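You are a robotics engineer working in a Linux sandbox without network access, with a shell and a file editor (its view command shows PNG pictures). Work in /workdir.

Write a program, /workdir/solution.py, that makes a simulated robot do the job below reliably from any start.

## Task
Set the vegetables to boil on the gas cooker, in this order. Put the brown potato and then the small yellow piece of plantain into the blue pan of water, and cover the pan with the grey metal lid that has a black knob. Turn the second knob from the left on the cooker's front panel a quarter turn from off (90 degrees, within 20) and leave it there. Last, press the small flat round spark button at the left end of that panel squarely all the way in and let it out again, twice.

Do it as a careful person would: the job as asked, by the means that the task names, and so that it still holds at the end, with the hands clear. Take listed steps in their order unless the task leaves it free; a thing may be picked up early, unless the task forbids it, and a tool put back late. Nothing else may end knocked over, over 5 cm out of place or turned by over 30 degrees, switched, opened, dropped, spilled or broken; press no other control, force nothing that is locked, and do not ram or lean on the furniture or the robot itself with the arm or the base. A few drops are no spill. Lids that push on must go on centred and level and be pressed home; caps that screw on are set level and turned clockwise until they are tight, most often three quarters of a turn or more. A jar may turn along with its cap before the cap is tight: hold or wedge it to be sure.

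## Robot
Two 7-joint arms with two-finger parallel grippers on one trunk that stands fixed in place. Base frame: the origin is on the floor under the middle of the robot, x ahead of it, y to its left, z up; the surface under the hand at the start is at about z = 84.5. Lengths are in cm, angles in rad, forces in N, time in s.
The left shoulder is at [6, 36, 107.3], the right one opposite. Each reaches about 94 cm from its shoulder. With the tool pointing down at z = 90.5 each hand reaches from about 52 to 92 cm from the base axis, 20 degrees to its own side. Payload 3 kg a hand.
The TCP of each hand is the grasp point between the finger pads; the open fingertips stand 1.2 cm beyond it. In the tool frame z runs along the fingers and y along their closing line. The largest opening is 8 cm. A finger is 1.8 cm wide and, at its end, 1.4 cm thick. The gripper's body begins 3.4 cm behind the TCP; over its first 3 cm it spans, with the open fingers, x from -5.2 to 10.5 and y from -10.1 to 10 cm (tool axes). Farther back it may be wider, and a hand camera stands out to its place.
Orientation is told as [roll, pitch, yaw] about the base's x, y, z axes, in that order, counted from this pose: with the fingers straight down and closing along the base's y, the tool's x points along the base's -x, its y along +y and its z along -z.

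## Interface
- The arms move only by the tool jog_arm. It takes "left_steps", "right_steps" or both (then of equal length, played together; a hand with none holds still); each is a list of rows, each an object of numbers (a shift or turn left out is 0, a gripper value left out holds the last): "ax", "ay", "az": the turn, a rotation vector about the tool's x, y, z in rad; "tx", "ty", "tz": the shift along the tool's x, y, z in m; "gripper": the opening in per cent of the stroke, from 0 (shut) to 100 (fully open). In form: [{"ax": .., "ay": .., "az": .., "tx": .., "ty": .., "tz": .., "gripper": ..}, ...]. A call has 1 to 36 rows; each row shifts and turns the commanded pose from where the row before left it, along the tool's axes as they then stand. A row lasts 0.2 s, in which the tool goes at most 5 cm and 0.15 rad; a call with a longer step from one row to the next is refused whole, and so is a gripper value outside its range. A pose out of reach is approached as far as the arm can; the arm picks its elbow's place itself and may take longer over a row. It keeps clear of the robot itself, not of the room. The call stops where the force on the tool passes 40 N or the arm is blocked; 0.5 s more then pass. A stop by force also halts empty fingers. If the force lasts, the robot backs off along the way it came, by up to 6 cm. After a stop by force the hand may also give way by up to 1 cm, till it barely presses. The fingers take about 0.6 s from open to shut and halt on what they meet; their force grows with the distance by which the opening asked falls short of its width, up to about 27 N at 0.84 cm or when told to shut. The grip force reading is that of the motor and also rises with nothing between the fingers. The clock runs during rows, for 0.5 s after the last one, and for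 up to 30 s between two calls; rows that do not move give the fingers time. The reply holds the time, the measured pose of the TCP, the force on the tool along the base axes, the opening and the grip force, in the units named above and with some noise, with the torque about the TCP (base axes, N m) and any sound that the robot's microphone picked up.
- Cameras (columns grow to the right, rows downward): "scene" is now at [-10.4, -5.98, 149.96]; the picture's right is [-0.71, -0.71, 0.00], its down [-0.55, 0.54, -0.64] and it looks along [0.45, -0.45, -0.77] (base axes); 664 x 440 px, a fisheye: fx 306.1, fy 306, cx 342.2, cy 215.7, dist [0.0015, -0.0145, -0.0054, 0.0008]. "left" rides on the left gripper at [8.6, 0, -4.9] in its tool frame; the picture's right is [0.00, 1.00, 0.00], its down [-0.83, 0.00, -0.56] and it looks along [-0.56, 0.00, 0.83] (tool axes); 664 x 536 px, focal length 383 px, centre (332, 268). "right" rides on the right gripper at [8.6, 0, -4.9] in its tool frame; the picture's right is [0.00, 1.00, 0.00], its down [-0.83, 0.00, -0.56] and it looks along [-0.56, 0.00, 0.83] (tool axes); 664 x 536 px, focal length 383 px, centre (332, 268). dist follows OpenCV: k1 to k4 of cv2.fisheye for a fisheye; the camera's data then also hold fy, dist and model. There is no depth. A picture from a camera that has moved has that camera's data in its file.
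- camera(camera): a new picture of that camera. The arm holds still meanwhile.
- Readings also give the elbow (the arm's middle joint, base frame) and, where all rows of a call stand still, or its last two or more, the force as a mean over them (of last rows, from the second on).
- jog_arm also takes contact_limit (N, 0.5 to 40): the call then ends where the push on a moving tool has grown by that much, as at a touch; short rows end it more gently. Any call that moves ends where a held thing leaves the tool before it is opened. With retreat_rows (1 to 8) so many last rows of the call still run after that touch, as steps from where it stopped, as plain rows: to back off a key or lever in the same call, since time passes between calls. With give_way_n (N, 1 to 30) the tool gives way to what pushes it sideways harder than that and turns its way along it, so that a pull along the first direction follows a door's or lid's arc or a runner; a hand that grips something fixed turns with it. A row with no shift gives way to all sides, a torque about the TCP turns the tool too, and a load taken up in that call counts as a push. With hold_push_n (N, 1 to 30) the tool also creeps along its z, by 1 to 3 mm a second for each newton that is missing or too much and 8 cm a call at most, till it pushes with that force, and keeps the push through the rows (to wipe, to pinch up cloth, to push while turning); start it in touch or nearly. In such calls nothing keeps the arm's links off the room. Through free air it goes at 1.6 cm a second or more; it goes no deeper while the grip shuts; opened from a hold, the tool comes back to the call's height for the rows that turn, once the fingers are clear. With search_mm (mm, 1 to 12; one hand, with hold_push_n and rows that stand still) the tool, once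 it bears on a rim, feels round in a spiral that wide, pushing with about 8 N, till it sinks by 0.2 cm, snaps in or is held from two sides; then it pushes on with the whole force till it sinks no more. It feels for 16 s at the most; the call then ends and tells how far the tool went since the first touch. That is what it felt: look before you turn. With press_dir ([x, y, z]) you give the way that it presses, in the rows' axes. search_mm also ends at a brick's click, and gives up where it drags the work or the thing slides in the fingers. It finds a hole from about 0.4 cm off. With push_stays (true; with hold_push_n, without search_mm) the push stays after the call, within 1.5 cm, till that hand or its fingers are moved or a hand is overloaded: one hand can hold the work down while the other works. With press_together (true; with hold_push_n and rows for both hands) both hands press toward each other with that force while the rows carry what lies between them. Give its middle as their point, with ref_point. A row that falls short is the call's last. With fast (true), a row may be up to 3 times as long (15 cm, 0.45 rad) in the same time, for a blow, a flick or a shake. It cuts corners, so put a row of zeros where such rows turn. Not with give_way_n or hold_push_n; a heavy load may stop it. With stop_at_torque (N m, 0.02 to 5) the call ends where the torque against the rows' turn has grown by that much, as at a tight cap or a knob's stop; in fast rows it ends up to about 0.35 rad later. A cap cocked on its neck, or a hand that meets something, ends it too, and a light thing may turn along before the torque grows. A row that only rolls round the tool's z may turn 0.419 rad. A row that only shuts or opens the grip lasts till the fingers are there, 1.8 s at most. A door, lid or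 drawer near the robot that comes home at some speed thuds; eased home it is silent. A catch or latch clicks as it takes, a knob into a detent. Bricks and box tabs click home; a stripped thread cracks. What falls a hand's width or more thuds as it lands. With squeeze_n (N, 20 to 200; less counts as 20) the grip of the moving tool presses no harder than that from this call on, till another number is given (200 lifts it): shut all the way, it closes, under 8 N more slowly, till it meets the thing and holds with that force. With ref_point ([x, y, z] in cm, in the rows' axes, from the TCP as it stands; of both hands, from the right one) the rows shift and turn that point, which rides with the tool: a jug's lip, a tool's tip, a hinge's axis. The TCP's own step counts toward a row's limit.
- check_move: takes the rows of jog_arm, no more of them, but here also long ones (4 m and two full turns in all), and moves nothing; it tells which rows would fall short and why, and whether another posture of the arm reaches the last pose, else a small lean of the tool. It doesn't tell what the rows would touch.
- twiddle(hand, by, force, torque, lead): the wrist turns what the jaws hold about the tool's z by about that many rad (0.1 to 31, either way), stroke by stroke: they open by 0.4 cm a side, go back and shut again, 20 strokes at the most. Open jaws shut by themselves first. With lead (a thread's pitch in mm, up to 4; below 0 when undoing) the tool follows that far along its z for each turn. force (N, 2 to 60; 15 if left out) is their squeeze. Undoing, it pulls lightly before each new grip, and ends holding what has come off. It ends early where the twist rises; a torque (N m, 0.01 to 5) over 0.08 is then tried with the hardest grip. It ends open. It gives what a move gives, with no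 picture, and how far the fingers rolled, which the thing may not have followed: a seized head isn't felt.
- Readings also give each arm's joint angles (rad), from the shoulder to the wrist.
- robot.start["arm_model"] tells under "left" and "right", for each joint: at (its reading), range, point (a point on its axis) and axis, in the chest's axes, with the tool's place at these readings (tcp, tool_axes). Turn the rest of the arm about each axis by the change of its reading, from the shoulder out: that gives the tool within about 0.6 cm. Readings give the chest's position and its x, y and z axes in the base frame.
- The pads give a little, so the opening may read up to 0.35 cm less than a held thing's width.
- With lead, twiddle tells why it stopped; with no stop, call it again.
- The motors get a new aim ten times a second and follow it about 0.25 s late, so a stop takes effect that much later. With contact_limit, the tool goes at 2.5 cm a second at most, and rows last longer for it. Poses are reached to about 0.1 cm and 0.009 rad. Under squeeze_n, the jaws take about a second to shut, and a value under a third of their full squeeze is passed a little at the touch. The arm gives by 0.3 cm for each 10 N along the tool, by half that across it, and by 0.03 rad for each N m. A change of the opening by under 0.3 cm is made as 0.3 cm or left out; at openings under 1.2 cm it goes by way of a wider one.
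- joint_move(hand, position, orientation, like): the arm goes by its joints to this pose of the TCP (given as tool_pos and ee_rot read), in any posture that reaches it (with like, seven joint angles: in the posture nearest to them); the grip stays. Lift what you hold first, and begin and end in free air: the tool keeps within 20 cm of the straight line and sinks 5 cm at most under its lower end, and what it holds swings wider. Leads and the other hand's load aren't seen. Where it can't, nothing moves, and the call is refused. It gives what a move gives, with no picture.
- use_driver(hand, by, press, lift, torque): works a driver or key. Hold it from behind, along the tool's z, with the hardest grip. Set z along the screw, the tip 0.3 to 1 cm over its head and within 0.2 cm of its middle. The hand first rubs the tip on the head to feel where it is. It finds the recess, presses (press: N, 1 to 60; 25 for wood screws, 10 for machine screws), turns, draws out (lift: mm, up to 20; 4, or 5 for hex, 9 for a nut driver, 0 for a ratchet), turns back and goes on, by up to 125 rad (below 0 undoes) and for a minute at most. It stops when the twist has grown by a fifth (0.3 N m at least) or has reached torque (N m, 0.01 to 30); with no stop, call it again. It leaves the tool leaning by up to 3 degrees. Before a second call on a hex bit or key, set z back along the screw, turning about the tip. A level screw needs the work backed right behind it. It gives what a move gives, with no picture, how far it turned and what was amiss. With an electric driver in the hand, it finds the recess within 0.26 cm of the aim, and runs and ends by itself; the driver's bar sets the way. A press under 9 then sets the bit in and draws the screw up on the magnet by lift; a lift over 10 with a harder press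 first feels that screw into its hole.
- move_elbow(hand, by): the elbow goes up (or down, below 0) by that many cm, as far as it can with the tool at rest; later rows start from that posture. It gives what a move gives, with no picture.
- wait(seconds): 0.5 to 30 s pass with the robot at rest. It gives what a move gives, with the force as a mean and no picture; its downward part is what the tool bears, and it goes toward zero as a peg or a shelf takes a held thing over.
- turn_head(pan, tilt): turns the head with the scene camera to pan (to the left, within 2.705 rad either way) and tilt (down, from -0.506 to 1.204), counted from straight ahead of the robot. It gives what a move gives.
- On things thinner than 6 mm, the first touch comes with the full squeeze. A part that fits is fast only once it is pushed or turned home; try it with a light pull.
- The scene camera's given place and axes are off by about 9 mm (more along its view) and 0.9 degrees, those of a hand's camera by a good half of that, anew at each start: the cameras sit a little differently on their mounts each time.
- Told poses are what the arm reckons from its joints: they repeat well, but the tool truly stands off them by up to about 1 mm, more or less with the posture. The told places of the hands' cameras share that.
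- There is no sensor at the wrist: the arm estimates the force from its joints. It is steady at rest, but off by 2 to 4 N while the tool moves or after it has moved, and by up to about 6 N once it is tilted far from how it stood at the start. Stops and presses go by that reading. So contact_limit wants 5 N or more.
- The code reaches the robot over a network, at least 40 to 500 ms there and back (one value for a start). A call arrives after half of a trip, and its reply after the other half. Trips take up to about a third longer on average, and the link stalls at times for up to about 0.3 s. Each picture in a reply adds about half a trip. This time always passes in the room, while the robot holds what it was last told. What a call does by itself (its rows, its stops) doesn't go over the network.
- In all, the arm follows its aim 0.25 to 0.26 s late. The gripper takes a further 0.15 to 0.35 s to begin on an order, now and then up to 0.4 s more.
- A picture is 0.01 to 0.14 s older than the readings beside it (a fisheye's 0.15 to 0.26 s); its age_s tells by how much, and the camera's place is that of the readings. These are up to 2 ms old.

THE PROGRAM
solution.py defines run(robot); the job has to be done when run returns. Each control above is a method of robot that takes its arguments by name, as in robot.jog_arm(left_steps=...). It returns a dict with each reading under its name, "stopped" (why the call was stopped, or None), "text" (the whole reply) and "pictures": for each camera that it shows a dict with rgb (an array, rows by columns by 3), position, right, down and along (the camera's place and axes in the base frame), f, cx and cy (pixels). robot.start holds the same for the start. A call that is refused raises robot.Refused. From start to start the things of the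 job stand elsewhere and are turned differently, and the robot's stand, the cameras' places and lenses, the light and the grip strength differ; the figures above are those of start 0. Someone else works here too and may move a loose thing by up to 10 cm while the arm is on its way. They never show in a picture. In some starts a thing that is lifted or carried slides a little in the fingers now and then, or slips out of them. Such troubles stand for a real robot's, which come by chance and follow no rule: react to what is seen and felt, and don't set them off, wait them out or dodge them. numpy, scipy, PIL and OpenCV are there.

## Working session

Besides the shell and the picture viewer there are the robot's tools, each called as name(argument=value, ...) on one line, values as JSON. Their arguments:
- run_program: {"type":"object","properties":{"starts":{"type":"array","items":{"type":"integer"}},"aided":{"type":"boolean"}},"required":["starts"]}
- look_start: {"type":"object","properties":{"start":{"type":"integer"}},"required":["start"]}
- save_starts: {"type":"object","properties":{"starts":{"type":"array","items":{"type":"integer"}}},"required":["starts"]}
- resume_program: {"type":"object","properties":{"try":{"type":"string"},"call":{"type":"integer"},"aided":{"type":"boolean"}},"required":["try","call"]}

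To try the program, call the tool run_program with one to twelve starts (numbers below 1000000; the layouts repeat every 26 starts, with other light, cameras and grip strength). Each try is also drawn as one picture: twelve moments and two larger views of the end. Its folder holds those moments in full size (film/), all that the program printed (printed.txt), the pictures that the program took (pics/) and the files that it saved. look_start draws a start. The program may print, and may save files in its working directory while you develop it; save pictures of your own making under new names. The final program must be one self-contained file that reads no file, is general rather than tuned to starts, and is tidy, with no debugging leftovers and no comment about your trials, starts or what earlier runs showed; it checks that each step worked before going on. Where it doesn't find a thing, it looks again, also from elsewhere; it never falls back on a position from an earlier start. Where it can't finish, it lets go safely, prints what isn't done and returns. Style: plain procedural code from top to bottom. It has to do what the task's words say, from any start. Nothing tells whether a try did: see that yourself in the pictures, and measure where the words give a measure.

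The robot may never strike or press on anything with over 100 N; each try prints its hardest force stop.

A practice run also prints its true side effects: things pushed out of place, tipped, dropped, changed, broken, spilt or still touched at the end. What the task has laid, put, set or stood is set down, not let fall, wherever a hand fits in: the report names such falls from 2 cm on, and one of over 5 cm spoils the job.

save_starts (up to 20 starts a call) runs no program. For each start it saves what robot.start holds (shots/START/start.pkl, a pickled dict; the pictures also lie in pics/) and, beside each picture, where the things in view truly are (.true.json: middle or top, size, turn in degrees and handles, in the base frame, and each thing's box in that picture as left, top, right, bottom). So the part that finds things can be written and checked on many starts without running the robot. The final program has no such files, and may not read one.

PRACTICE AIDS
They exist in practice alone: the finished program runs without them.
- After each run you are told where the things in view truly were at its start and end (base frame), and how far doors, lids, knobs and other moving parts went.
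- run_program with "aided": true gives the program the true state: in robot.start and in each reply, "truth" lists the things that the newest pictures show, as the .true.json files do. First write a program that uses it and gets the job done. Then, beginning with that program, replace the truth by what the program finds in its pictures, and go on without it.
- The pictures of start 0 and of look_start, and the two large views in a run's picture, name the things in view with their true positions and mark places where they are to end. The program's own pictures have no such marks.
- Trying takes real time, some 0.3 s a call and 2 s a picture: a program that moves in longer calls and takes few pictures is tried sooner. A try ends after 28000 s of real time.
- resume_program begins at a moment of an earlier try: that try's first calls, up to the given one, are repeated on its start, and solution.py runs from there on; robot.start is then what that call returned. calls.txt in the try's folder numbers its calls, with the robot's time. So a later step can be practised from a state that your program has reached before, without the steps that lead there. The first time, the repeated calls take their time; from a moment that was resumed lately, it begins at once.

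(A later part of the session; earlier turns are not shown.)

```bash
cd /workdir/dev; cat all.sh; wc -l src/*.py; cat src/a_kin.py src/b_plan.py src/c_move.py
```

```text
#!/bin/bash
cd /workdir/dev; ./mk.sh a_kin.py b_plan.py c_move.py d1_cam.py d2_hob.py d3_things.py e_ways.py g_job.py "$@"
  181 src/a_kin.py
  196 src/b_plan.py
  111 src/c_move.py
   94 src/d1_cam.py
   78 src/d2_hob.py
  150 src/d3_things.py
  176 src/e_ways.py
   45 src/f_truth.py
  411 src/g_job.py
   19 src/x_exp10.py
   82 src/x_exp3.py
   12 src/x_exp4.py
   28 src/x_exp5.py
   13 src/x_exp6.py
   20 src/x_exp7.py
   23 src/x_exp8.py
  105 src/x_exp9.py
   53 src/z_debug.py
 1797 total
"""Potato and plantain into the pan, lid on, gas knob a quarter turn, spark button twice.

Lengths are in cm and angles in rad. A pose is a pair (position, axes) in the base frame.
The cooker's frame has its origin on the floor under the second knob: u runs into the
cooker, v to its left and z up.
"""
import itertools

import cv2
import numpy as np
from scipy.ndimage import gaussian_filter, gaussian_filter1d, label, median_filter
from scipy.optimize import least_squares
from scipy.spatial.distance import cdist
from scipy.spatial.transform import Rotation


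# ---------------------------------------------------------------- geometry

UP = np.array([0.0, 0.0, 1.0])
TOOL_DOWN = np.diag([-1.0, 1.0, -1.0])


def unit(v):
    return v / (np.linalg.norm(v, axis=-1, keepdims=True) + 1e-12)


def dot(a, b):
    return (a * b).sum(-1)


def turn(vector):
    return Rotation.from_rotvec(vector).as_matrix()


def turn_between(axes, goal):
    """The rotation vector that takes these axes to the goal, in the base frame."""
    return Rotation.from_matrix(goal @ np.swapaxes(axes, -1, -2)).as_rotvec()


def heading(angle):
    return np.stack([np.cos(angle), np.sin(angle), np.zeros_like(angle)], -1)


def apart(a, b):
    """Level distance between two points."""
    return np.hypot(a[0] - b[0], a[1] - b[1])


def at_height(point, z):
    return np.array([point[0], point[1], z])


def between(start, goal, step, step_turn):
    """Poses along the straight way from one pose to another, the first left out."""
    rotation = turn_between(start[1], goal[1])
    count = int(max(np.linalg.norm(goal[0] - start[0]) / step, np.linalg.norm(rotation) / step_turn)) + 1
    return [(start[0] + (goal[0] - start[0]) * i / count, turn(rotation * i / count) @ start[1])
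            for i in range(1, count + 1)]


def subdivided(poses, step, step_turn):
    return [p for start, goal in zip(poses, poses[1:]) for p in between(start, goal, step, step_turn)]


def to_base(world, points):
    return world["origin"] + np.asarray(points, float) @ world["axes"].T


def to_cooker(world, points):
    return (points - world["origin"]) @ world["axes"]


# ---------------------------------------------------------------- the arms

HANDS = ("left", "right")
OTHER = {"left": "right", "right": "left"}
MIRROR = {"right": np.array([1.0, 1.0, 1.0]), "left": np.array([1.0, -1.0, 1.0])}
SHOULDER = np.array([6.0, -36.0, 107.3])      # the right one; the left arm is its mirror image
UPPER_ARM, FOREARM, ELBOW_OFFSET, WRIST_OFFSET, HAND_LENGTH = 31.6, 38.4, 8.25, 8.8, 20.7
SENSE = np.array([1, 1, 1, -1, 1, -1, 1])
LOW = np.array([-2.862, -1.728, -2.862, 0.45, -2.862, -0.576, -3.648])
HIGH = np.array([2.862, 1.728, 2.862, 3.037, 2.862, 3.124, 2.077])
OPEN = 8.0

# Balls that cover an arm: link (7 is the tool), middle in that link's axes, radius.
BALLS = np.array([
    (0, 0, 0, -19, 6.3), (0, 0, 0, -12, 6.3), (0, 0, -3, -6, 6.3), (0, 0, -7, 0, 6.3),
    (1, 0, 0, 0, 6.3), (1, 0, 0, 7, 6.3), (1, 0, -6, 3, 6.3), (1, 0, -12, 0, 6.3), (1, 0, -18, 0, 6.3),
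    (2, 0, 0, -8, 6.2), (2, 4, 3, -4, 6.0), (2, 8.25, 7, 0, 5.8),
    (3, 0, 0, 0, 5.8), (3, 0, 0, 7, 5.8), (3, -4, 4, 3, 6.0), (3, -8.25, 9, 0, 6.2),
    (4, 0, 0, -24, 6.0), (4, 0, 3.5, -19, 5.2), (4, 0, 7, -14.5, 4.3), (4, 0, 8.5, -10, 4.1),
    (4, 0, 8.5, -5.5, 4.5), (4, 0, 8.2, 0, 5.4),
    (5, 0, 0, 0, 5.3), (5, 4.4, 0, 0, 5.3), (5, 8.8, 3.5, 0, 5.3), (5, 8.8, -2, 0, 5.0),
    (7, 0, 0, -13.5, 5.0), (7, 0, -6.3, -12.3, 3.0),
    *[(7, 0, y, z, 3.1) for y in (-7.7, -3.8, 0, 3.8, 7.7) for z in (-6.3, -8.5)],
    (7, 9.2, 0, -6.1, 2.2), (7, 5.5, 0, -8.5, 2.0), (7, -3.6, 0, -6.3, 2.4)])
LINK, RADII = BALLS[:, 0].astype(int), BALLS[:, 4]
MOVING = LINK >= 2
OWN_PAIRS = np.argwhere((LINK[:, None] <= 1) & (LINK >= 5) | (LINK[:, None] <= 3) & (LINK == 7)).T


def link_frames(hand, q):
    """Origins (n, 8, 3) and axes (n, 8, 3, 3) of the seven links and the tool."""
    angles = np.atleast_2d(q) * SENSE + [0, 0, 0, 0, 0, np.pi, np.pi / 4]
    chain = ((0, 0, 0), (0, 0, -1), (0, UPPER_ARM, 1), (ELBOW_OFFSET, 0, 1),
             (-ELBOW_OFFSET, FOREARM, -1), (0, 0, 1), (WRIST_OFFSET, 0, 1))
    x, y, z = (np.tile(axis, (len(angles), 1)) for axis in np.eye(3))
    origin = np.tile(SHOULDER, (len(angles), 1))
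    origins, axes = [], []
    for (a, d, twist), angle in zip(chain, angles.T):
        if twist:
            y, z = twist * z, -twist * y
        origin = origin + a * x + d * z
        c, s = np.cos(angle)[:, None], np.sin(angle)[:, None]
        x, y = c * x + s * y, c * y - s * x
        origins.append(origin)
        axes.append(np.stack([x, y, z], -1))
    origins.append(origin + HAND_LENGTH * z)
    axes.append(np.stack([(y - x) / np.sqrt(2), -(x + y) / np.sqrt(2) * MIRROR[hand][1], z], -1))
    return np.stack(origins, 1) * MIRROR[hand], np.stack(axes, 1) * MIRROR[hand][:, None]


def joint_margin(q):
    return np.minimum(q - LOW, HIGH - q).min(-1)


def postures(hand, pose):
    """Joint readings (n, 7) that reach a tool pose, for readings all over the last joint's range."""
    rolls = np.linspace(LOW[6], HIGH[6], 100)
    tx, ty, tz = (pose[1] * MIRROR[hand][:, None] * MIRROR[hand]).T
    x6 = -np.cos(rolls)[:, None] * tx + np.sin(rolls)[:, None] * ty
    span = pose[0] * MIRROR[hand] - HAND_LENGTH * tz - WRIST_OFFSET * x6 - SHOULDER
    upper, fore = np.hypot(UPPER_ARM, ELBOW_OFFSET), np.hypot(FOREARM, ELBOW_OFFSET)
    found = []
    with np.errstate(invalid="ignore", divide="ignore"):
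        q4 = (np.arctan(ELBOW_OFFSET / UPPER_ARM) + np.arctan(ELBOW_OFFSET / FOREARM)
              + np.arccos((dot(span, span) - upper ** 2 - fore ** 2) / (2 * upper * fore)))
        c4, s4 = np.cos(q4)[:, None], -np.sin(q4)[:, None]
        across = UPPER_ARM * s4 + ELBOW_OFFSET * (c4 - 1)
        along = UPPER_ARM * c4 - ELBOW_OFFSET * s4 + FOREARM
        a, b = dot(span, x6), -span @ tz
        for branch in (1, -1):
            wrist = np.arctan2(a, b) + branch * np.arccos(along[:, 0] / np.hypot(a, b))
            c6, s6 = np.cos(wrist)[:, None], np.sin(wrist)[:, None]
            x5, y4 = c6 * x6 + s6 * tz, s6 * x6 - c6 * tz
            x4 = (span - along * y4) / across
            q5 = np.arctan2(-dot(x5, np.cross(x4, y4)), dot(x5, x4))
            q6 = (np.pi + 2 - wrist) % (2 * np.pi) - 2
            x3, z3 = c4 * x4 - s4 * y4, s4 * x4 + c4 * y4
            for flip in (1, -1):
                q1, q2 = np.arctan2(flip * z3[:, 1], flip * z3[:, 0]), flip * np.arccos(z3[:, 2])
                x2 = np.stack([np.cos(q2) * np.cos(q1), np.cos(q2) * np.sin(q1), -np.sin(q2)], -1)
                q3 = np.arctan2(x3[:, 1] * np.cos(q1) - x3[:, 0] * np.sin(q1), dot(x3, x2))
                found.append(np.stack([q1, q2, q3, q4, q5, q6, rolls], -1))
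        found = np.concatenate(found)
        return found[(joint_margin(found) > 0.08) & (np.abs(found[:, 2]) < 1.65)]


def follow(hand, q, poses):
    """Joint readings (poses, n, 7) as arms in n postures jog through close poses, and their worst misses."""
    track, miss = [], np.zeros(len(q))
    for position, goal in poses:
        for _ in range(2):
            origins, axes = link_frames(hand, q)
            spin = axes[:, :7, :, 2] * SENSE[:, None] * MIRROR[hand][1]
            rates = np.concatenate([np.cross(spin, origins[:, 7:] - origins[:, :7]) / 100, spin], 2)
            error = np.c_[(position - origins[:, 7]) / 100, turn_between(axes[:, 7], goal)]
            normal = np.swapaxes(rates, 1, 2) @ rates + 1e-5 * np.eye(6)
            q = q + (rates @ np.linalg.solve(normal, error[..., None]))[..., 0]
        miss = np.maximum(miss, 100 * np.linalg.norm(error[:, :3], axis=1))
        track.append(q)
    return np.array(track), miss


def arm_balls(hand, q):
    """Middles (n, balls, 3) of the balls that cover an arm, and the tool's positions and axes."""
    origins, axes = link_frames(hand, q)
    local = BALLS[:, 1:4] * np.where(LINK[:, None] == 7, MIRROR[hand], 1)
    return origins[:, LINK] + np.einsum("nbij,bj->nbi", axes[:, LINK], local), origins[:, 7], axes[:, 7]


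# ---------------------------------------------------------------- the room

COUNTER_TOP, GRATE_TOP = 88.5, 87.6

# The fitted kitchen round the cooker, as boxes: from and to in u, v and z.
FURNITURE = np.array([
    (0.5, 70, -29.5, 19.5, 0, 85.5),          # cooker
    (7, 53, -29, 18, 0, GRATE_TOP),           # pan supports
    (53, 70, -29.5, 19.5, 0, 102),            # cooker's back
    (-2, 1, -27, 10.5, 78, 82.3),             # knobs
    (-5.1, 1, -28, 18, 70.8, 73.5),           # oven handle
    (-2, 70, 26.5, 250, 0, COUNTER_TOP),      # left counter
    (46, 60, 32, 47, 0, 97),                  # soap tub
    (42, 70, 58, 250, 0, 122),                # taps
    (-2, 70, 115, 250, 0, 115),               # things beyond the sink
    (-250, 0, -250, -40, 0, COUNTER_TOP),     # right counter
    (0, 70, -250, -46, 0, COUNTER_TOP),
    (-250, 70, -250, -58, 0, 122),            # things on the right counter
    (60, 90, -250, 250, 0, 250),              # wall
    (23, 70, -250, 250, 136, 250),            # wall cupboards
    (-14, 30, 105, 250, 136, 250),
    (-250, 70, -250, -42, 150, 250)], float)

# The space over the hob and the counter where the loose things may be.
WORKTOPS = np.array([(0, 55, -29, 52, 0, 96.5), (0, 15, 52, 64, 0, 96.5)])

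# The wall cupboards' open doors, as upright slabs: both ends in u and v, half thickness, from and to in z.
DOORS = np.array([(28.4, -9.8, 8, 18.5, 2.5, 136, 250), (24, 25, -11, 39, 2.5, 136, 250),
                  (22, 66, -10, 78, 2.5, 136, 250)], float)

# The robot's platform, mast and head as boxes and the columns under its arms as slabs, in the base frame.
TRUNK = np.array([(-21, 16.2, -49, 49, 0, 73.3), (-21, -13, -4, 4, 74, 150), (-24, -2, -14, 14, 142, 170)], float)
COLUMNS = np.array([(back, y, front, y, radius, 74, top) for y in (-36, 36) for back, front, radius, top
                    in ((-1, 5, 10.6, 77.2), (-1, 7.4, 8.3, 82.8), (-1, 7.4, 7.3, 84.8), (6, 6, 7.6, 113))])


def box_distance(points, boxes):
    nearest = np.full(points.shape[:-1], np.inf)
    for box in boxes:
        x, y, z = (np.maximum(box[2 * i] - points[..., i], points[..., i] - box[2 * i + 1]) for i in range(3))
        outside = np.sqrt(np.maximum(x, 0) ** 2 + np.maximum(y, 0) ** 2 + np.maximum(z, 0) ** 2)
        nearest = np.minimum(nearest, outside + np.minimum(np.maximum(np.maximum(x, y), z), 0))
    return nearest


def slab_distance(points, slabs):
    nearest = np.full(points.shape[:-1], np.inf)
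    for u0, v0, u1, v1, radius, bottom, top in slabs:
        u, v, du, dv = points[..., 0] - u0, points[..., 1] - v0, u1 - u0, v1 - v0
        share = np.clip((u * du + v * dv) / (du * du + dv * dv + 1e-9), 0, 1)
        side = np.hypot(u - share * du, v - share * dv) - radius
        rise = np.maximum(bottom - points[..., 2], points[..., 2] - top)
        outside = np.hypot(np.maximum(side, 0), np.maximum(rise, 0))
        nearest = np.minimum(nearest, outside + np.minimum(np.maximum(side, rise), 0))
    return nearest


def arm_distance(points, hand, q):
    """How far points are from an arm in any of some postures."""
    balls = arm_balls(hand, q)[0]
    gaps = cdist(points.reshape(-1, 3), balls.reshape(-1, 3)) - np.tile(RADII, len(balls))
    return gaps.min(1).reshape(points.shape[:-1])


def loose_slabs(world, ignore):
    """The loose things where they were last seen, as upright slabs in the cooker's frame."""
    slabs = []
    for name, thing in world["things"].items():
        if name in ignore:
            continue
        u, v, z = to_cooker(world, thing["place"])
        for radius, top in SHAPES[name]:
            slabs.append((u, v, u, v, radius, 0, z + top))
        if name == "pan" and "handle" in thing:
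            tip = to_cooker(world, thing["place"] + HANDLE_REACH * thing["handle"])
            slabs.append((u, v, tip[0], tip[1], 1.2, z - 2.3, z - 0.3))
        elif name == "pan":
            slabs.append((u, v, u, v, HANDLE_REACH + 1.5, z - 2.3, z))
    return slabs


def missing(world):
    """The names of the loose things whose places aren't known."""
    known = (*world["things"], *world["in pan"], world["held"] and world["held"]["name"])
    return [name for name in SHAPES if name not in known]


def clearance(world, hand, q, opening=OPEN, load=0.0, ignore=()):
    """The room that an arm has in each posture. The hand's counts threefold, as its shape is well known.

    With no opening the fingers are left out. Load is the radius of a thing between them,
    which has to stay low over the worktops.
    """
    balls, position, axes = arm_balls(hand, q)
    extra = [(0, 0, 0, load)] if load else []
    if opening is not None:
        extra += [(0, side * (opening / 2 + y), z, radius) for side in (-1, 1)
                  for y, z, radius in ((0.7, 0.2, 1.1), (1.3, -2.0, 1.4))]
    extra = np.array(extra).reshape(-1, 4)
    points = np.concatenate([balls[:, MOVING], position[:, None] + extra[:, :3] @ np.swapaxes(axes, 1, 2)], 1)
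    radii = np.r_[RADII[MOVING], extra[:, 3]]
    weights = np.r_[np.where(LINK[MOVING] == 7, 3, 1), np.full(len(extra), 3)]
    local = to_cooker(world, points)
    boxes = np.vstack([FURNITURE, WORKTOPS]) if missing(world) else FURNITURE
    room = np.minimum(box_distance(local, boxes), slab_distance(local, loose_slabs(world, ignore)))
    fixed = np.minimum.reduce([slab_distance(local, DOORS), box_distance(points, TRUNK),
                               slab_distance(points, COLUMNS)])
    if "other arm" not in ignore:
        fixed = np.minimum(fixed, arm_distance(points, OTHER[hand], joints(world, OTHER[hand])) - 1)
    first, second = OWN_PAIRS
    own = np.linalg.norm(balls[:, first] - balls[:, second], axis=-1) - RADII[first] - RADII[second]
    least = np.minimum(np.minimum((room - radii) * weights, fixed - radii).min(1), own.min(1))
    if load:
        u, _, z = to_cooker(world, position).T
        least = np.minimum(least, np.minimum(u + 4, 112 - z))
    return least


# ---------------------------------------------------------------- planning

def strain(room, margin):
    """The cost of passing near obstacles and joint limits; infinite where too near."""
    cost = 0.25 * np.maximum(5 - room, 0) ** 2 + 40 * np.maximum(0.35 - margin, 0) ** 2
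    return np.where((room > 0.8) & (margin > 0.08), cost, np.inf)


def track_strain(world, hand, q, poses, **fit):
    """For arms that stand in the first pose in n postures: the cost of jogging through the others."""
    track, miss = follow(hand, q, poses[:1] + subdivided(poses, 2.0, 0.12))
    jump = np.abs(np.diff(track, axis=0)).max((0, 2), initial=0)
    margin = joint_margin(track).min(0)
    cost = np.full(len(q), np.inf)
    good = (miss < 0.5) & (jump < 0.45) & (margin > 0.08)
    if good.any():
        room = clearance(world, hand, track[:, good].reshape(-1, 7), **fit).reshape(len(track), -1).min(0)
        cost[good] = strain(room, margin[good]) + 10 * np.maximum(jump[good] - 0.2, 0)
    return cost


def best_posture(world, hand, poses, **fit):
    """The cost of the best posture in the first pose from which the others can be jogged, and that posture."""
    choices = [postures(hand, pose) for pose in (poses[-1], poses[len(poses) // 2], poses[0])]
    if min(map(len, choices)) == 0:
        return np.inf, None
    for q in choices:
        cost = strain(clearance(world, hand, q, **fit), joint_margin(q))
        if np.isinf(cost).all():
            return np.inf, None
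    q = q[np.isfinite(cost)]
    q = q[::len(q) // 24 + 1]
    cost = track_strain(world, hand, q, poses, **fit) + 0.4 * np.linalg.norm(q - joints(world, hand), axis=1)
    return cost.min(), q[cost.argmin()]


def ranked_ways(world, ways, **fit):
    """The workable ones of some ways, best first. A way has a hand, poses and a cost; it gains a posture."""
    found = []
    for way in sorted(ways, key=lambda way: way["cost"]):
        if found and (way["cost"] + 1.0 > found[0]["total"] or len(found) >= 20):
            break
        cost, q = best_posture(world, way["hand"], way["poses"], **fit)
        if np.isfinite(cost):
            found = sorted(found + [dict(way, total=way["cost"] + cost, q=q)], key=lambda way: way["total"])
    return found


def route(world, hand, goal, **fit):
    """Postures that lead to the goal by free straight joint moves, if any. Random trees grow from both ends."""
    ends, random = np.array([joints(world, hand), goal]), world["random"]
    end_room = clearance(world, hand, ends, **fit)

    def free(starts, goals, wanted):
        q = np.linspace(starts, goals, int(np.abs(starts - goals).sum(-1).max() / 0.07) + 2)
        needed = np.minimum(wanted, (end_room - 0.4 + 4 * cdist(q.reshape(-1, 7), ends)).min(1))
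        return (clearance(world, hand, q.reshape(-1, 7), **fit) > needed).reshape(len(q), -1).all(0)

    trees, paths = [end[None] for end in ends], [[[end]] for end in ends]
    for age in np.linspace(0, 1, 120):
        wanted, distances = min(4.0, 4.6 - 3 * age), cdist(trees[0][-20:], trees[1][-1500:])
        first, second = np.arange(-len(distances), 0), distances.argmin(1) - distances.shape[1]
        nearest = np.argsort(distances.min(1))[:2]
        for pair in nearest[free(trees[0][first[nearest]], trees[1][second[nearest]], wanted)][:1]:
            ahead, path = np.array(paths[0][first[pair]] + paths[1][second[pair]][::-1]), []
            while len(ahead) > 1:
                ahead = ahead[np.flatnonzero(np.r_[True, free(ahead[0], ahead[1:], wanted)])[1:].max(initial=1):]
                path.append(ahead[0])
            return path
        for side, tree in enumerate(trees):
            aims = ends[0] + random.uniform(size=(20, 1)) * (goal - ends[0]) + (0.4 + age) * random.normal(size=(20, 7))
            aims[:6] = trees[1 - side][random.integers(len(trees[1 - side]), size=6)]
            parents = cdist(aims, tree).argmin(1)
            tips = np.clip(tree[parents] + 0.35 * unit(aims - tree[parents]), LOW + 0.15, HIGH - 0.15)
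            grown = free(tree[parents], tips, wanted)
            trees[side] = np.vstack([tree, tips[grown]])
            paths[side] += [paths[side][parent] + [tip] for parent, tip in zip(parents[grown], tips[grown])]
    return []
# ---------------------------------------------------------------- moving

def note(world, reply):
    world["readings"] = reply
    return reply


def joints(world, hand):
    return np.array(world["readings"][hand + "_joint angles"])


def tool_pose(world, hand):
    axes = Rotation.from_euler("xyz", world["readings"][hand + "_ee_rot"]).as_matrix() @ TOOL_DOWN
    return np.array(world["readings"][hand + "_tool_pos"]), axes


def finger_gap(world, hand):
    return world["readings"][hand + "_gripper_width"]


def shifted(pose, shift):
    return pose[0] + shift, pose[1]


def backed(pose, distance):
    return shifted(pose, -distance * pose[1][:, 2])


def jog(world, hand, poses, step=3.0, step_turn=0.12, **options):
    """Takes the tool through poses in straight lines; tells why it was stopped, or None."""
    path = [tool_pose(world, hand)]
    path += subdivided(path + list(poses), step, step_turn)
    rows = [dict(zip(("tx", "ty", "tz", "ax", "ay", "az"),
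                     np.r_[(b[0] - a[0]) @ a[1] / 100, turn_between(a[1], b[1]) @ a[1]].tolist()))
            for a, b in zip(path, path[1:])]
    for first in range(0, len(rows), 36):
        reply = note(world, world["robot"].jog_arm(**{hand + "_steps": rows[first:first + 36]}, **options))
        if reply["stopped"]:
            return reply["stopped"]
    return "fell short" if np.linalg.norm(tool_pose(world, hand)[0] - path[-1][0]) > 0.7 else None


def set_fingers(world, hand, opening, gently=False):
    rows = [{"gripper": float(np.clip(100 * opening / OPEN, 0, 100))}]
    note(world, world["robot"].jog_arm(**{hand + "_steps": rows}, squeeze_n=20 if gently else 200))
    return finger_gap(world, hand)


def travel(world, hand, goal, **fit):
    """Takes an arm to a posture by short joint moves; tells whether it arrived."""
    path = route(world, hand, goal, **fit)
    for start, end in zip([joints(world, hand), *path], path):
        for q in np.linspace(start, end, int(np.abs(end - start).max() / 0.7) + 2)[1:]:
            origins, axes = link_frames(hand, q)
            orientation = Rotation.from_matrix(axes[0, 7] @ TOOL_DOWN).as_euler("xyz")
            try:
                reply = world["robot"].joint_move(hand=hand, position=origins[0, 7].tolist(),
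                                                  orientation=orientation.tolist(), like=q.tolist())
            except world["robot"].Refused:
                return False
            if note(world, reply)["stopped"]:
                return False
    return bool(path)


def can_jog(world, hand, poses, **fit):
    """The cost of jogging through poses from where the arm stands."""
    return track_strain(world, hand, joints(world, hand)[None], [tool_pose(world, hand)] + list(poses), **fit)[0]


def park(world, hand, coming):
    """Folds an arm away from the work, the furniture and the postures that the other arm is to come to."""
    q = np.array([(swing, lean, 0, fold, 0, wrist, -0.8) for swing in np.linspace(-2.4, 1.2, 19)
                  for lean, fold, wrist in ((-0.5, 2.6, 1.3), (-0.9, 2.7, 1.4), (-0.9, 2.7, 0.8))])
    q = np.vstack([joints(world, hand), q])
    balls = arm_balls(hand, q)[0]
    gap = (arm_distance(balls, OTHER[hand], coming) - RADII).min(1)
    if hand in world["parked"] and gap[0] > min(6, gap.max() - 0.5):
        return
    away = box_distance(to_cooker(world, balls[:, MOVING]), np.array([(-30, 50, -30, 50, 0, 130)])) - RADII[MOVING]
    cost = 0.6 * np.linalg.norm(q - q[0], axis=1) - 0.9 * np.minimum(away, 12).mean(1) + np.maximum(8 - gap, 0) ** 2
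    cost += strain(clearance(world, hand, q) - 2, joint_margin(q))
    for best in np.argsort(cost)[:min(4, np.isfinite(cost).sum())]:
        if best == 0 or travel(world, hand, q[best]):
            world["parked"].add(hand)
            return


def reach(world, ways, **fit):
    """Brings a hand to the first pose of the best way, able to jog through the rest; gives that way, or None."""
    ways = [dict(way, cost=way["cost"] + (way["hand"] in world["parked"])) for way in ways]
    alone = dict(fit, ignore=(*fit.get("ignore", ()), "other arm"))
    passing = dict(fit, ignore=(), opening=OPEN if fit.get("opening") is None else fit["opening"])
    for way in ranked_ways(world, ways, **alone)[:4]:
        hand, poses = way["hand"], way["poses"]
        park(world, OTHER[hand], follow(hand, way["q"][None], poses[:1] + subdivided(poses, 4.0, 0.2))[0][:, 0])
        cost, q = best_posture(world, hand, poses, **fit)
        if np.isinf(cost):
            continue
        world["parked"].discard(hand)
        if max(can_jog(world, hand, poses, **fit), can_jog(world, hand, poses[:1], **passing)) < cost + 1.0:
            arrived = not jog(world, hand, poses[:1], step=2.0 if world["held"] else 4.0)
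        else:
            arrived = travel(world, hand, q, **passing)
        if arrived and np.isfinite(can_jog(world, hand, poses, **fit)):
            return way
        if world["held"] and not holds(world):
            break
    return None
```

```bash
cd /workdir/dev; cat src/e_ways.py src/g_job.py
```

```text
# ---------------------------------------------------------------- ways to take and place things

# Radius and height over the thing's place of the upright cylinders that cover it.
SHAPES = {"potato": ((3.7, 2.9),), "plantain": ((1.9, 1.5),), "pan": ((7.1, 0.0),), "lid": ((8.3, -2.0), (1.6, 0.6))}
HANDLE_REACH, LID_RADIUS = 20.0, 8.3
APPROACH_GAP = {"potato": 8.0, "plantain": 6.0, "lid": 5.5}


def hand_axes(closing, pitch=0.0, roll=0.0):
    """Fingers down and closing along a heading, then leant about that line and across it."""
    return turn(UP * (closing - np.pi / 2)) @ TOOL_DOWN @ turn([0, pitch, 0]) @ turn([roll, 0, 0])


def bearing(hand, point):
    offset = point - SHOULDER * MIRROR[hand]
    return np.arctan2(offset[1], offset[0])


def leanings(hand, point, closing, pitches):
    """Tool axes that close along a heading and lean back toward the hand's shoulder, with their pitch."""
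    side = np.sign(heading(bearing(hand, point)) @ hand_axes(closing)[:, 0])
    return [(hand_axes(closing, side * pitch), pitch) for pitch in np.radians(pitches)]


def viewing_pose(eye, target, down):
    """The tool pose that has its camera at the eye, aimed at the target, with the picture's down toward `down`."""
    along = unit(target - eye)
    right = unit(np.cross(down, along))
    axes = np.stack([right, np.cross(along, right), along], 1) @ CAMERA_AXES.T
    return eye - axes @ CAMERA_PLACE, axes


def top_views(target, hands, spread=6.0):
    """Ways to see a place from three sides above it or, with no spread, just once."""
    ways = []
    for hand in hands:
        outward = bearing(hand, target)
        for height, back in itertools.product((19, 16), (0, 4, 8, 12)):
            for angle in outward + np.radians(range(0, 360, 45)):
                eye = target + height * UP - back * heading(outward)
                poses = [viewing_pose(eye + shift, target + 0.6 * shift - heading(angle), -heading(angle))
                         for shift in spread * heading(angle + np.radians([60, -60, 180]))]
                ways.append(dict(hand=hand, poses=poses if spread else poses[:1], cost=0.5 * (back + 19 - height)))
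    return ways


def panel_views(world, target, hands):
    ways = []
    for hand in hands:
        for rise in np.radians([35, 45, 55]):
            for side in np.radians([0, -20, 20]):
                eye = target + 21 * world["axes"] @ (np.sin(rise) * UP - np.cos(rise) * heading(side))
                for down in (UP, -UP):
                    ways.append(dict(hand=hand, poses=[viewing_pose(eye, target, down)], cost=3 * rise + 3 * abs(side)))
    return ways


def vegetable_grips(world, name, hands):
    thing, ways = world["things"][name], []
    for hand in hands:
        outward = bearing(hand, thing["place"])
        spare, shorts = (0.0, (0.0, 0.7, 1.3, 1.8, 2.2)) if name == "potato" else (0.95, (0.0,))
        if thing.get("closing") is not None:
            turns = np.radians([0, -15, 15, -30, 30, -45, 45, -65, 65, 90])
            closings = [(thing["closing"] + t + flip, abs(t)) for t in turns for flip in (0, np.pi)]
        else:
            closings = [(outward + t, 0.0) for t in np.radians(range(0, 360, 30))]
        for closing, askew in closings:
            for axes, pitch in leanings(hand, thing["place"], closing, (0, 10, 20, 30, 38, 44, 50, 56, 62)):
                for short in shorts:
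                    grip = backed((thing["place"], axes), spare + short)
                    lifted = shifted(grip, 6 * UP - 4 * np.sin(pitch) * heading(outward))
                    ways.append(dict(hand=hand, poses=[backed(grip, 9), grip, lifted], firm=not short and askew < 0.3,
                                     cost=7 * askew ** 2 + 4 * pitch ** 2 + 2 * pitch + 6 * short))
    return ways


def nearer_spots(world, hand, place):
    """Level shifts from a place to spots on the counter nearer to a hand's shoulder, with their costs."""
    shifts = []
    for u, v in itertools.product(range(8, 36, 3), (34, 37, 40)):
        shift = to_base(world, (u, v, place[2])) - place
        gain = -shift @ heading(bearing(hand, place))
        crowding = sum(max(10 - apart(place + shift, thing["place"]), 0) for thing in world["things"].values())
        if gain > 3:
            shifts.append((shift, crowding + 0.2 * np.linalg.norm(shift) - 0.5 * min(gain, 14)))
    return shifts


def pan_drops(world, name, hands, hang=0.0):
    """Ways to lower a vegetable into the pan, off its middle, till the hand is just over the rim.

    Hang is how far beyond the grasp point the vegetable's middle is.
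    """
    rim, ways = world["things"]["pan"]["place"], []
    for hand in hands:
        for closing in np.radians(range(0, 360, 20)):
            for side in (-1, 1):
                spot = rim + side * (2.0 if name == "potato" else 3.0) * heading(closing + np.pi / 2)
                crowding = sum(3 * max(5.0 - apart(spot, place), 0) for place in world["in pan"].values())
                for axes, pitch in leanings(hand, spot, closing, (0, 6, 12, 18, 24)):
                    low = (spot - (3.2 * np.cos(pitch) - 2.9 * np.sin(pitch)) * UP, axes)
                    over = (spot + (6.5 + hang) * UP, axes)
                    ways.append(dict(hand=hand, poses=[over, low], cost=14 * pitch + crowding))
    return ways


def lid_slides(world):
    """Level shifts that bring the lid out from under the pan's handle, shortest first."""
    knob, pan = world["things"]["lid"]["place"], world["things"]["pan"]
    rim = pan["place"]
    tip = rim + HANDLE_REACH * pan.get("handle", 0)
    slides = np.array([np.zeros(3)] + [length * heading(angle) for length in (2, 3.5, 5, 6.5)
                                       for angle in np.radians(range(0, 360, 15))])
    body, handle = [(*rim[:2], *rim[:2], 7.1, 0, 200)], [(*rim[:2], *tip[:2], 1.3, 0, 200)]
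    free = slab_distance(knob + slides, body + handle) > LID_RADIUS + 1.0
    away = slab_distance(knob + slides / 2, body) > min(LID_RADIUS + 1.0, slab_distance(knob, body))
    fitting = slides[free & (away | ~slides.any(1))]
    return fitting if len(fitting) and knob[2] < PAN_RIM else slides[:1]


def lid_ways(world, name):
    knob, rim, ways = world["things"][name]["place"], world["things"]["pan"]["place"], []
    for hand in HANDS:
        outward = heading(bearing(hand, knob))
        slide = min(lid_slides(world), key=lambda slide: np.linalg.norm(slide) + 1.5 * slide @ outward)
        for closing, short in itertools.product(np.radians(np.arange(0, 360, 7.5)), (0.3, 0.7)):
            for axes, pitch in leanings(hand, knob, closing, (0, 8, 14, 19, 24, 29, 35, 42)):
                grip = (knob + short * UP, axes)
                free = shifted(grip, 1.2 * UP + slide)
                high, over = ((at_height(place, PAN_RIM + 6.2 + short), axes) for place in (free[0], rim))
                poses = [backed(grip, 8), grip, shifted(grip, 1.2 * UP), free, high, over,
                         shifted(over, -3.5 * UP), backed(over, 1.0)]
                ways.append(dict(hand=hand, poses=poses, cost=8 * pitch ** 2 + 3 * pitch + 6 * (short - 0.3)))
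    return ways


def panel_axes(world, roll, pitch=0.0, swing=0.0):
    """Fingers into the panel and closing level, rolled clockwise, then leant about and across the closing line."""
    inward, left = world["axes"] @ PANEL_IN, world["axes"][:, 1]
    square = np.stack([np.cross(left, inward), left, inward], 1)
    return square @ turn([0, 0, roll]) @ turn([0, pitch, 0]) @ turn([swing, 0, 0])


def panel_leans(world):
    """Small turns that raise a hand at the panel or swing it sideways, with their angles."""
    inward, left = world["axes"] @ PANEL_IN, world["axes"][:, 1]
    return [(np.eye(3), 0.0)] + [(turn(lean * turn(inward * side) @ left), lean)
                                 for lean in np.radians([6, 10, 14, 19, 25]) for side in np.radians(range(-90, 91, 30))]


def knob_ways(world, now, by):
    inward, ways = world["axes"] @ PANEL_IN, []
    for hand in HANDS:
        for lean, angle in panel_leans(world):
            middle = to_base(world, KNOB) - (1.6 + 1.6 * angle) * inward
            for flip in (0, np.pi):
                arc = [(middle, lean @ panel_axes(world, now + flip + share * by)) for share in (0, 0.5, 1)]
                before, after = (shifted(backed(pose, 2.4), 12 * (inward @ pose[1][:, 0]) * pose[1][:, 0])
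                                 for pose in (arc[0], arc[-1]))
                ways.append(dict(hand=hand, poses=[before, *arc, after], cost=25 * angle ** 2 + 4 * angle))
    return ways


def button_ways(world):
    inward, ways = world["axes"] @ PANEL_IN, []
    for hand in HANDS:
        for roll in np.radians(range(0, 360, 20)):
            for pitch in np.radians([0, -10, 10, -20, 20, -30, 30]):
                axes = panel_axes(world, roll, pitch)
                touch = (to_base(world, BUTTON) - 1.2 * axes[:, 2], axes)
                poses = [shifted(touch, depth * inward) for depth in (-3, -0.6, 0.4)]
                ways.append(dict(hand=hand, poses=poses, cost=30 * pitch ** 2 + 6 * abs(pitch)))
    return ways


# ---------------------------------------------------------------- finding things

# Places in the cooker's frame from over which the hands see the counter and then the hob.
SEARCH_POINTS = [(12, 36, 97), (32, 37, 97), (8, 54, 97), (38, 6, 97), (38, -16, 97), (16, -16, 97), (18, 2, 97)]


def first_pictures(world):
    """Yields the hands' pictures of the start, then others with each hand swung outward."""
    for hand in HANDS:
        picture = world["robot"].start["pictures"][hand]
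        world["mounts"][hand].append(camera_mount(picture))
        yield develop(picture, world["mounts"][hand][0])
    for hand in HANDS[::-1]:
        position, axes = tool_pose(world, hand)
        for angle in (0.6, 1.2):
            jog(world, hand, [(position, turn(-MIRROR[hand][1] * angle * UP) @ axes)])
            yield snap(world, hand)


def notice(world, picture, names):
    """Notes the places of those of some things that a picture shows where they weren't known to be."""
    for name in names:
        place = pan_rim(picture) if name == "pan" else glimpse(world, picture, name)
        if place is not None and (name not in world["things"] or apart(place, world["things"][name]["place"]) > 1.5):
            world["things"][name] = dict(place=place)


def search(world, name):
    """Yields where a thing is supposed to be; while it isn't there, looks over the worktops for it."""
    for point in [None] + 2 * SEARCH_POINTS[::1 if name in ("potato", "plantain") else -1]:
        way = point and reach(world, top_views(to_base(world, point), HANDS, spread=0))
        if way:
            notice(world, snap(world, way["hand"]), missing(world))
        if name in world["things"]:
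            yield world["things"][name]["place"]
            del world["things"][name]
    raise RuntimeError(f"the {name} was not found")


def survey(world):
    """Finds the cooker, and roughly where the loose things are."""
    pictures, hobs = [], []
    for picture in first_pictures(world):
        pictures.append(picture)
        hobs.append(find_hob(picture))
        score, world["origin"], world["axes"] = max(hobs, key=lambda hob: hob[0])
        if score > 0.19 and len(pictures) > 1:
            break
    if score < 0.11:
        del world["origin"]
        raise RuntimeError("the cooker was not found")
    for picture in pictures[::-1]:
        notice(world, picture, missing(world))
    for name in missing(world):
        next(search(world, name))


def reach_view(world, views, hands):
    """Brings one of some hands, or else any hand, to one of the views that a function gives for them."""
    return reach(world, views(hands)) or reach(world, views(HANDS))


def look_round(world, place, hands):
    """Yields pictures of a place from three sides above it."""
    way = reach_view(world, lambda choice: top_views(place, choice), hands)
    for pose in way["poses"] if way else ():
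        jog(world, way["hand"], [pose], step=4.0)
        yield snap(world, way["hand"])


def inspect(world, name, place, hands):
    """Measures a thing that should be near a place, noting its neighbours; gives None if it isn't there."""
    for _ in range(4):
        sightings = []
        for picture in look_round(world, place, hands):
            notice(world, picture, {"pan", "potato", "plantain"} - {name, *world["in pan"]})
            sightings.append(sight(world, picture, name, place))
            if not sightings[-1] or apart(sightings[-1]["place"], place) > 3.5:
                break
        sightings = [seen for seen in sightings if seen]
        whole = [seen for seen in sightings if seen["outline"] is not None]
        thing = measure(name, whole) if len(whole) == 3 else None
        if thing or not sightings:
            return thing
        place = world["things"][name]["place"] = sightings[-1]["place"]
    return None


def locate(world, name, ways):
    """Finds and measures a thing, with the hand that is best placed for the given ways to take it."""
    for place in search(world, name):
        ranked = ranked_ways(world, ways(world, name), opening=APPROACH_GAP[name], ignore=(name, "other arm"))
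        thing = inspect(world, name, place, [ranked[0]["hand"]] if ranked else HANDS)
        if thing:
            world["things"][name] = thing
            return


def view_pan(world, vegetable=None):
    """Measures the pan from above, and notes it if a vegetable that should lie in it does."""
    for place in search(world, "pan"):
        for _ in range(2):
            pictures = list(look_round(world, place, HANDS))
            rims = [rim for rim in map(pan_rim, pictures) if rim is not None]
            if not rims:
                break
            aimed, place = place, np.mean(rims, axis=0)
            if len(rims) > 1 and apart(aimed, place) < 3.0:
                world["things"]["pan"] = dict(place=place, handle=pan_handle(pictures, place))
                for picture in pictures if vegetable else ():
                    seen = glimpse(world, picture, vegetable)
                    if seen is not None and over_pan(world, seen):
                        world["in pan"][vegetable] = seen
                return


def over_pan(world, place):
    return apart(place, world["things"]["pan"]["place"]) < PAN_RADIUS


def still_there(world, hand, name):
    """Whether a look from the hand shows the thing where it was measured."""
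    place, picture = world["things"][name]["place"], snap(world, hand)
    if name == "lid" and knob_from_aside(picture, place):
        return True
    seen = sight(world, picture, name, place)
    if seen and np.linalg.norm(np.cross(unit(seen["place"] - seen["eye"]), place - seen["eye"])) > 0.25 * WIDTH[name]:
        world["things"][name] = dict(place=seen["place"])
        return False
    return bool(seen)


# ---------------------------------------------------------------- taking and letting go

def holds(world):
    """Whether the thing that was taken is still between the fingers."""
    hand, name = world["held"]["hand"], world["held"]["name"]
    if name == "plantain":
        return plantain_in_hand(world, hand)
    return finger_gap(world, hand) > 0.6 * WIDTH[name]


def close_gently(world, hand):
    """Closes slowly on the soft plantain to a little under its width, or else its height, which holds it lightly."""
    for size in (WIDTH["plantain"], 2 * (LOOKS["plantain"][0] - COUNTER_TOP)):
        set_fingers(world, hand, size - 0.55, gently=True)
        if note(world, world["robot"].wait(seconds=1.2))[hand + "_grip_force"] > 2.0:
            return


def take(world, name, ways):
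    """Grips a measured thing in the best of some ways; gives that way, or None with the hand clear again."""
    way = reach(world, ways, opening=APPROACH_GAP[name], ignore=(name,))
    if not way or not still_there(world, way["hand"], name):
        return None
    hand, (above, grip) = way["hand"], way["poses"][:2]
    world["held"] = dict(hand=hand, name=name, above=above, grip=grip, place=world["things"][name]["place"])
    set_fingers(world, hand, APPROACH_GAP[name])
    if (not jog(world, hand, [backed(grip, 5)]) and still_there(world, hand, name)
            and not jog(world, hand, [grip], step=0.4, contact_limit=7)):
        if name == "plantain":
            close_gently(world, hand)
        else:
            set_fingers(world, hand, 0)
        if not jog(world, hand, [shifted(grip, 0.8 * UP)], step=0.4) and holds(world):
            del world["things"][name]
            return way
    release(world, above, world["things"][name]["place"])
    return None


def release(world, clear, place):
    """Opens the fingers and takes them to a clear pose, noting the place where the thing should be now."""
    hand, name = world["held"]["hand"], world["held"]["name"]
    world["held"] = None
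    world["things"][name] = dict(place=place)
    set_fingers(world, hand, max(finger_gap(world, hand), WIDTH[name]) + 1.0)
    jog(world, hand, [clear], step=2.0)
    set_fingers(world, hand, OPEN)


def carry(world, poses, step=1.5, **options):
    """Takes the held thing through poses; tells whether it is still held. If not, the hand is made free."""
    hand = world["held"]["hand"]
    if poses:
        jog(world, hand, poses, step=step, **options)
    if holds(world):
        return True
    position, axes = tool_pose(world, hand)
    release(world, (at_height(position, max(position[2], PAN_RIM + 3)), axes),
            at_height(position, world["held"]["place"][2]))
    return False


def load_fit(world):
    """How a hand with its load is to be fitted into the room."""
    hand, name = world["held"]["hand"], world["held"]["name"]
    return dict(opening=finger_gap(world, hand), load=min(WIDTH[name] / 2, 2.2))


def put_back(world):
    """Sets the held thing down where it was taken."""
    held = world["held"]
    reach(world, [dict(hand=held["hand"], poses=[shifted(held["grip"], 4 * UP), held["grip"]], cost=0)], **load_fit(world))
    if carry(world, [held["grip"]], step=0.4, contact_limit=7):
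        release(world, held["above"], held["place"])


# ---------------------------------------------------------------- the vegetables

def vegetable_ways(world, name):
    """Grips of a vegetable, each with the added cost of reaching into the pan with that hand."""
    ways = []
    for hand in HANDS:
        drops = ranked_ways(world, pan_drops(world, name, [hand]), opening=WIDTH[name], ignore=("pan", name, "other arm"))
        if drops:
            ways += [dict(way, cost=way["cost"] + drops[0]["cost"]) for way in vegetable_grips(world, name, [hand])]
    return ways


def draw_nearer(world):
    """Sets a poorly gripped thing down again where it is easier to reach; tells whether there is such a spot."""
    held = world["held"]
    for shift, _ in sorted(nearer_spots(world, held["hand"], held["place"]), key=lambda spot: spot[1]):
        over, down, clear = (shifted(pose, shift) for pose in (tool_pose(world, held["hand"]), held["grip"], held["above"]))
        if np.isfinite(can_jog(world, held["hand"], [over, down, clear], opening=OPEN)):
            if carry(world, [over], step=0.8) and carry(world, [down], step=0.3, contact_limit=7):
                release(world, clear, held["place"] + shift)
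            return True
    return False


def lower_into_pan(world):
    """Carries the held vegetable into the pan and lets it go there, or else puts it back."""
    held, pan = world["held"], world["things"]["pan"]
    hand, name, hang = held["hand"], held["name"], np.linalg.norm(held["grip"][0] - held["place"])
    for _ in range(3):
        way = reach(world, pan_drops(world, name, [hand], hang if name == "potato" else 0.0), ignore=("pan",),
                    opening=finger_gap(world, hand), load=SHAPES[name][0][0] + hang)
        if not carry(world, []):
            return
        rim = pan_rim(snap(world, hand)) if way else None
        if rim is None:
            break
        if apart(rim, pan["place"]) > 1.3:
            pan["place"] = rim
            continue
        over, low = way["poses"]
        jog(world, hand, [(at_height(low[0], PAN_RIM + 3.5), low[1])], step=1.5)
        jog(world, hand, [low], step=0.4, contact_limit=7)
        if tool_pose(world, hand)[0][2] < PAN_RIM - 1.0:
            release(world, over, at_height(low[0], LOOKS[name][0]))
            return
        jog(world, hand, [over])
    put_back(world)
    del pan["handle"]


def put_in_pan(world, name):
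    nearer = 0
    for _ in range(10):
        if over_pan(world, world["things"][name]["place"]):
            view_pan(world, name)
        elif "handle" not in world["things"]["pan"]:
            view_pan(world)
        if name not in world["in pan"]:
            locate(world, name, vegetable_ways)
            if over_pan(world, world["things"][name]["place"]):
                world["in pan"][name] = world["things"][name]["place"]
        if name in world["in pan"]:
            del world["things"][name]
            return
        way = "handle" in world["things"]["pan"] and take(world, name, vegetable_ways(world, name))
        if way and not way["firm"] and nearer < 2 and draw_nearer(world):
            nearer += 1
        elif way and carry(world, way["poses"][2:]):
            lower_into_pan(world)
    raise RuntimeError(f"the {name} could not be put into the pan")


# ---------------------------------------------------------------- the lid

def move_lid(world):
    """Takes the measured lid by its knob and sets it on the pan, or back if it doesn't come to rest there."""
    way = take(world, "lid", lid_ways(world, "lid"))
    if not way:
        del world["things"]["pan"]["handle"]
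        return
    above, grip, raised, free, high, over, low, clear = way["poses"]
    if not (carry(world, [raised, free, high, over]) and carry(world, [low], step=0.2, contact_limit=6)):
        return
    if tool_pose(world, way["hand"])[0][2] > low[0][2] + 0.25:
        release(world, clear, world["things"]["pan"]["place"] + LID_KNOB_RISE * UP)
    elif carry(world, [over, high, free, raised]) and carry(world, [grip], step=0.2, contact_limit=6):
        release(world, above, world["held"]["place"])
        view_pan(world)


def cover_pan(world):
    for _ in range(7):
        locate(world, "lid", lid_ways)
        if "handle" not in world["things"]["pan"]:
            view_pan(world)
        knob, rim = world["things"]["lid"]["place"], world["things"]["pan"]["place"]
        if apart(knob, rim) < 0.8 and abs(knob[2] - PAN_RIM - LID_KNOB_RISE) < 1.0:
            return
        move_lid(world)
    raise RuntimeError("the lid could not be set on the pan")


# ---------------------------------------------------------------- the panel

def view_panel(world, hands):
    """Measures the panel from close by and gives the second knob's angle, clockwise from off."""
    for v in (6, 3, 9, 0):
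        way = reach_view(world, lambda choice: panel_views(world, to_base(world, KNOB + [0, v, 0]), choice), hands)
        angle = read_panel(world, snap(world, way["hand"])) if way else None
        if angle is not None:
            return angle
    raise RuntimeError("the cooker's knobs were not found")


def turn_knob(world):
    ranked = ranked_ways(world, knob_ways(world, 0.0, np.pi / 2), opening=None, ignore=("other arm",))
    hands = [ranked[0]["hand"]] if ranked else HANDS
    for _ in range(5):
        angle = view_panel(world, hands)
        if abs(angle - np.pi / 2) < np.radians(9):
            return
        way = reach(world, knob_ways(world, angle, np.pi / 2 - angle), opening=None)
        if not way:
            continue
        hand, (before, grip, half, turned, after) = way["hand"], way["poses"]
        set_fingers(world, hand, 2.6)
        if jog(world, hand, [grip], step=0.3, contact_limit=9) or set_fingers(world, hand, 0, gently=True) < 0.5:
            after = before
        elif jog(world, hand, [half, turned], step_turn=0.1, stop_at_torque=1.5):
            after = backed(tool_pose(world, hand), 2.4)
        set_fingers(world, hand, 2.6)
        jog(world, hand, [after], step=1.0)
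        set_fingers(world, hand, OPEN)
    raise RuntimeError("the knob could not be set to a quarter turn")


def press_once(world, hand, near):
    """Pushes the button in small steps till it clicks, then on to its stop, and lets it out.

    Tells whether it clicked.
    """
    inward, robot = world["axes"] @ PANEL_IN, world["robot"]
    jog(world, hand, [near], step=1.0)
    step = [dict(zip(("tx", "ty", "tz"), (0.0006 * inward @ near[1]).tolist()))] * 3
    idle = np.array(world["readings"][hand + "_contact_force"])
    clicked = False
    for _ in range(12):
        reply = note(world, robot.jog_arm(**{hand + "_steps": step + [{}]}))
        clicked = "heard: click" in reply["text"]
        if clicked or reply["stopped"] or (idle - reply[hand + "_contact_force"]) @ inward > 22:
            break
    if clicked:
        note(world, robot.jog_arm(**{hand + "_steps": 3 * step + [{}, {}]}))
    jog(world, hand, [shifted(near, -1.0 * inward)], step=1.0)
    return clicked


def press_button(world):
    presses = 0
    for _ in range(4):
        way = reach(world, button_ways(world), opening=None)
        if way:
            hand, (before, near, _) = way["hand"], way["poses"]
            set_fingers(world, hand, 0)
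            while presses < 2 and press_once(world, hand, near):
                presses += 1
            jog(world, hand, [before])
            set_fingers(world, hand, OPEN)
            if presses == 2:
                return
        view_panel(world, HANDS)
    raise RuntimeError(f"the button clicked {presses} times out of two")


# ---------------------------------------------------------------- the job

def let_go(world):
    """Sets down what is still held and takes the hands out of the way."""
    if world["held"]:
        put_back(world)
    for hand in HANDS:
        park(world, hand, joints(world, OTHER[hand]))


def run(robot):
    world = {"robot": robot, "readings": robot.start, "random": np.random.default_rng(0),
             "mounts": {hand: [] for hand in HANDS}, "things": {}, "in pan": {}, "parked": set(), "held": None}
    steps = [("finding the things", survey, ()),
             ("potato into the pan", put_in_pan, ("potato",)),
             ("plantain into the pan", put_in_pan, ("plantain",)),
             ("lid on the pan", cover_pan, ()),
             ("knob a quarter turn", turn_knob, ()),
             ("spark button twice", press_button, ())]
    for index, (_, step, arguments) in enumerate(steps):
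        try:
            step(world, *arguments)
        except (RuntimeError, robot.Refused) as problem:
            print(f"Stopped: {problem}. Not done: {', '.join(title for title, _, _ in steps[index:])}.")
            break
    else:
        print("All steps are done.")
    if "origin" in world:
        let_go(world)
```

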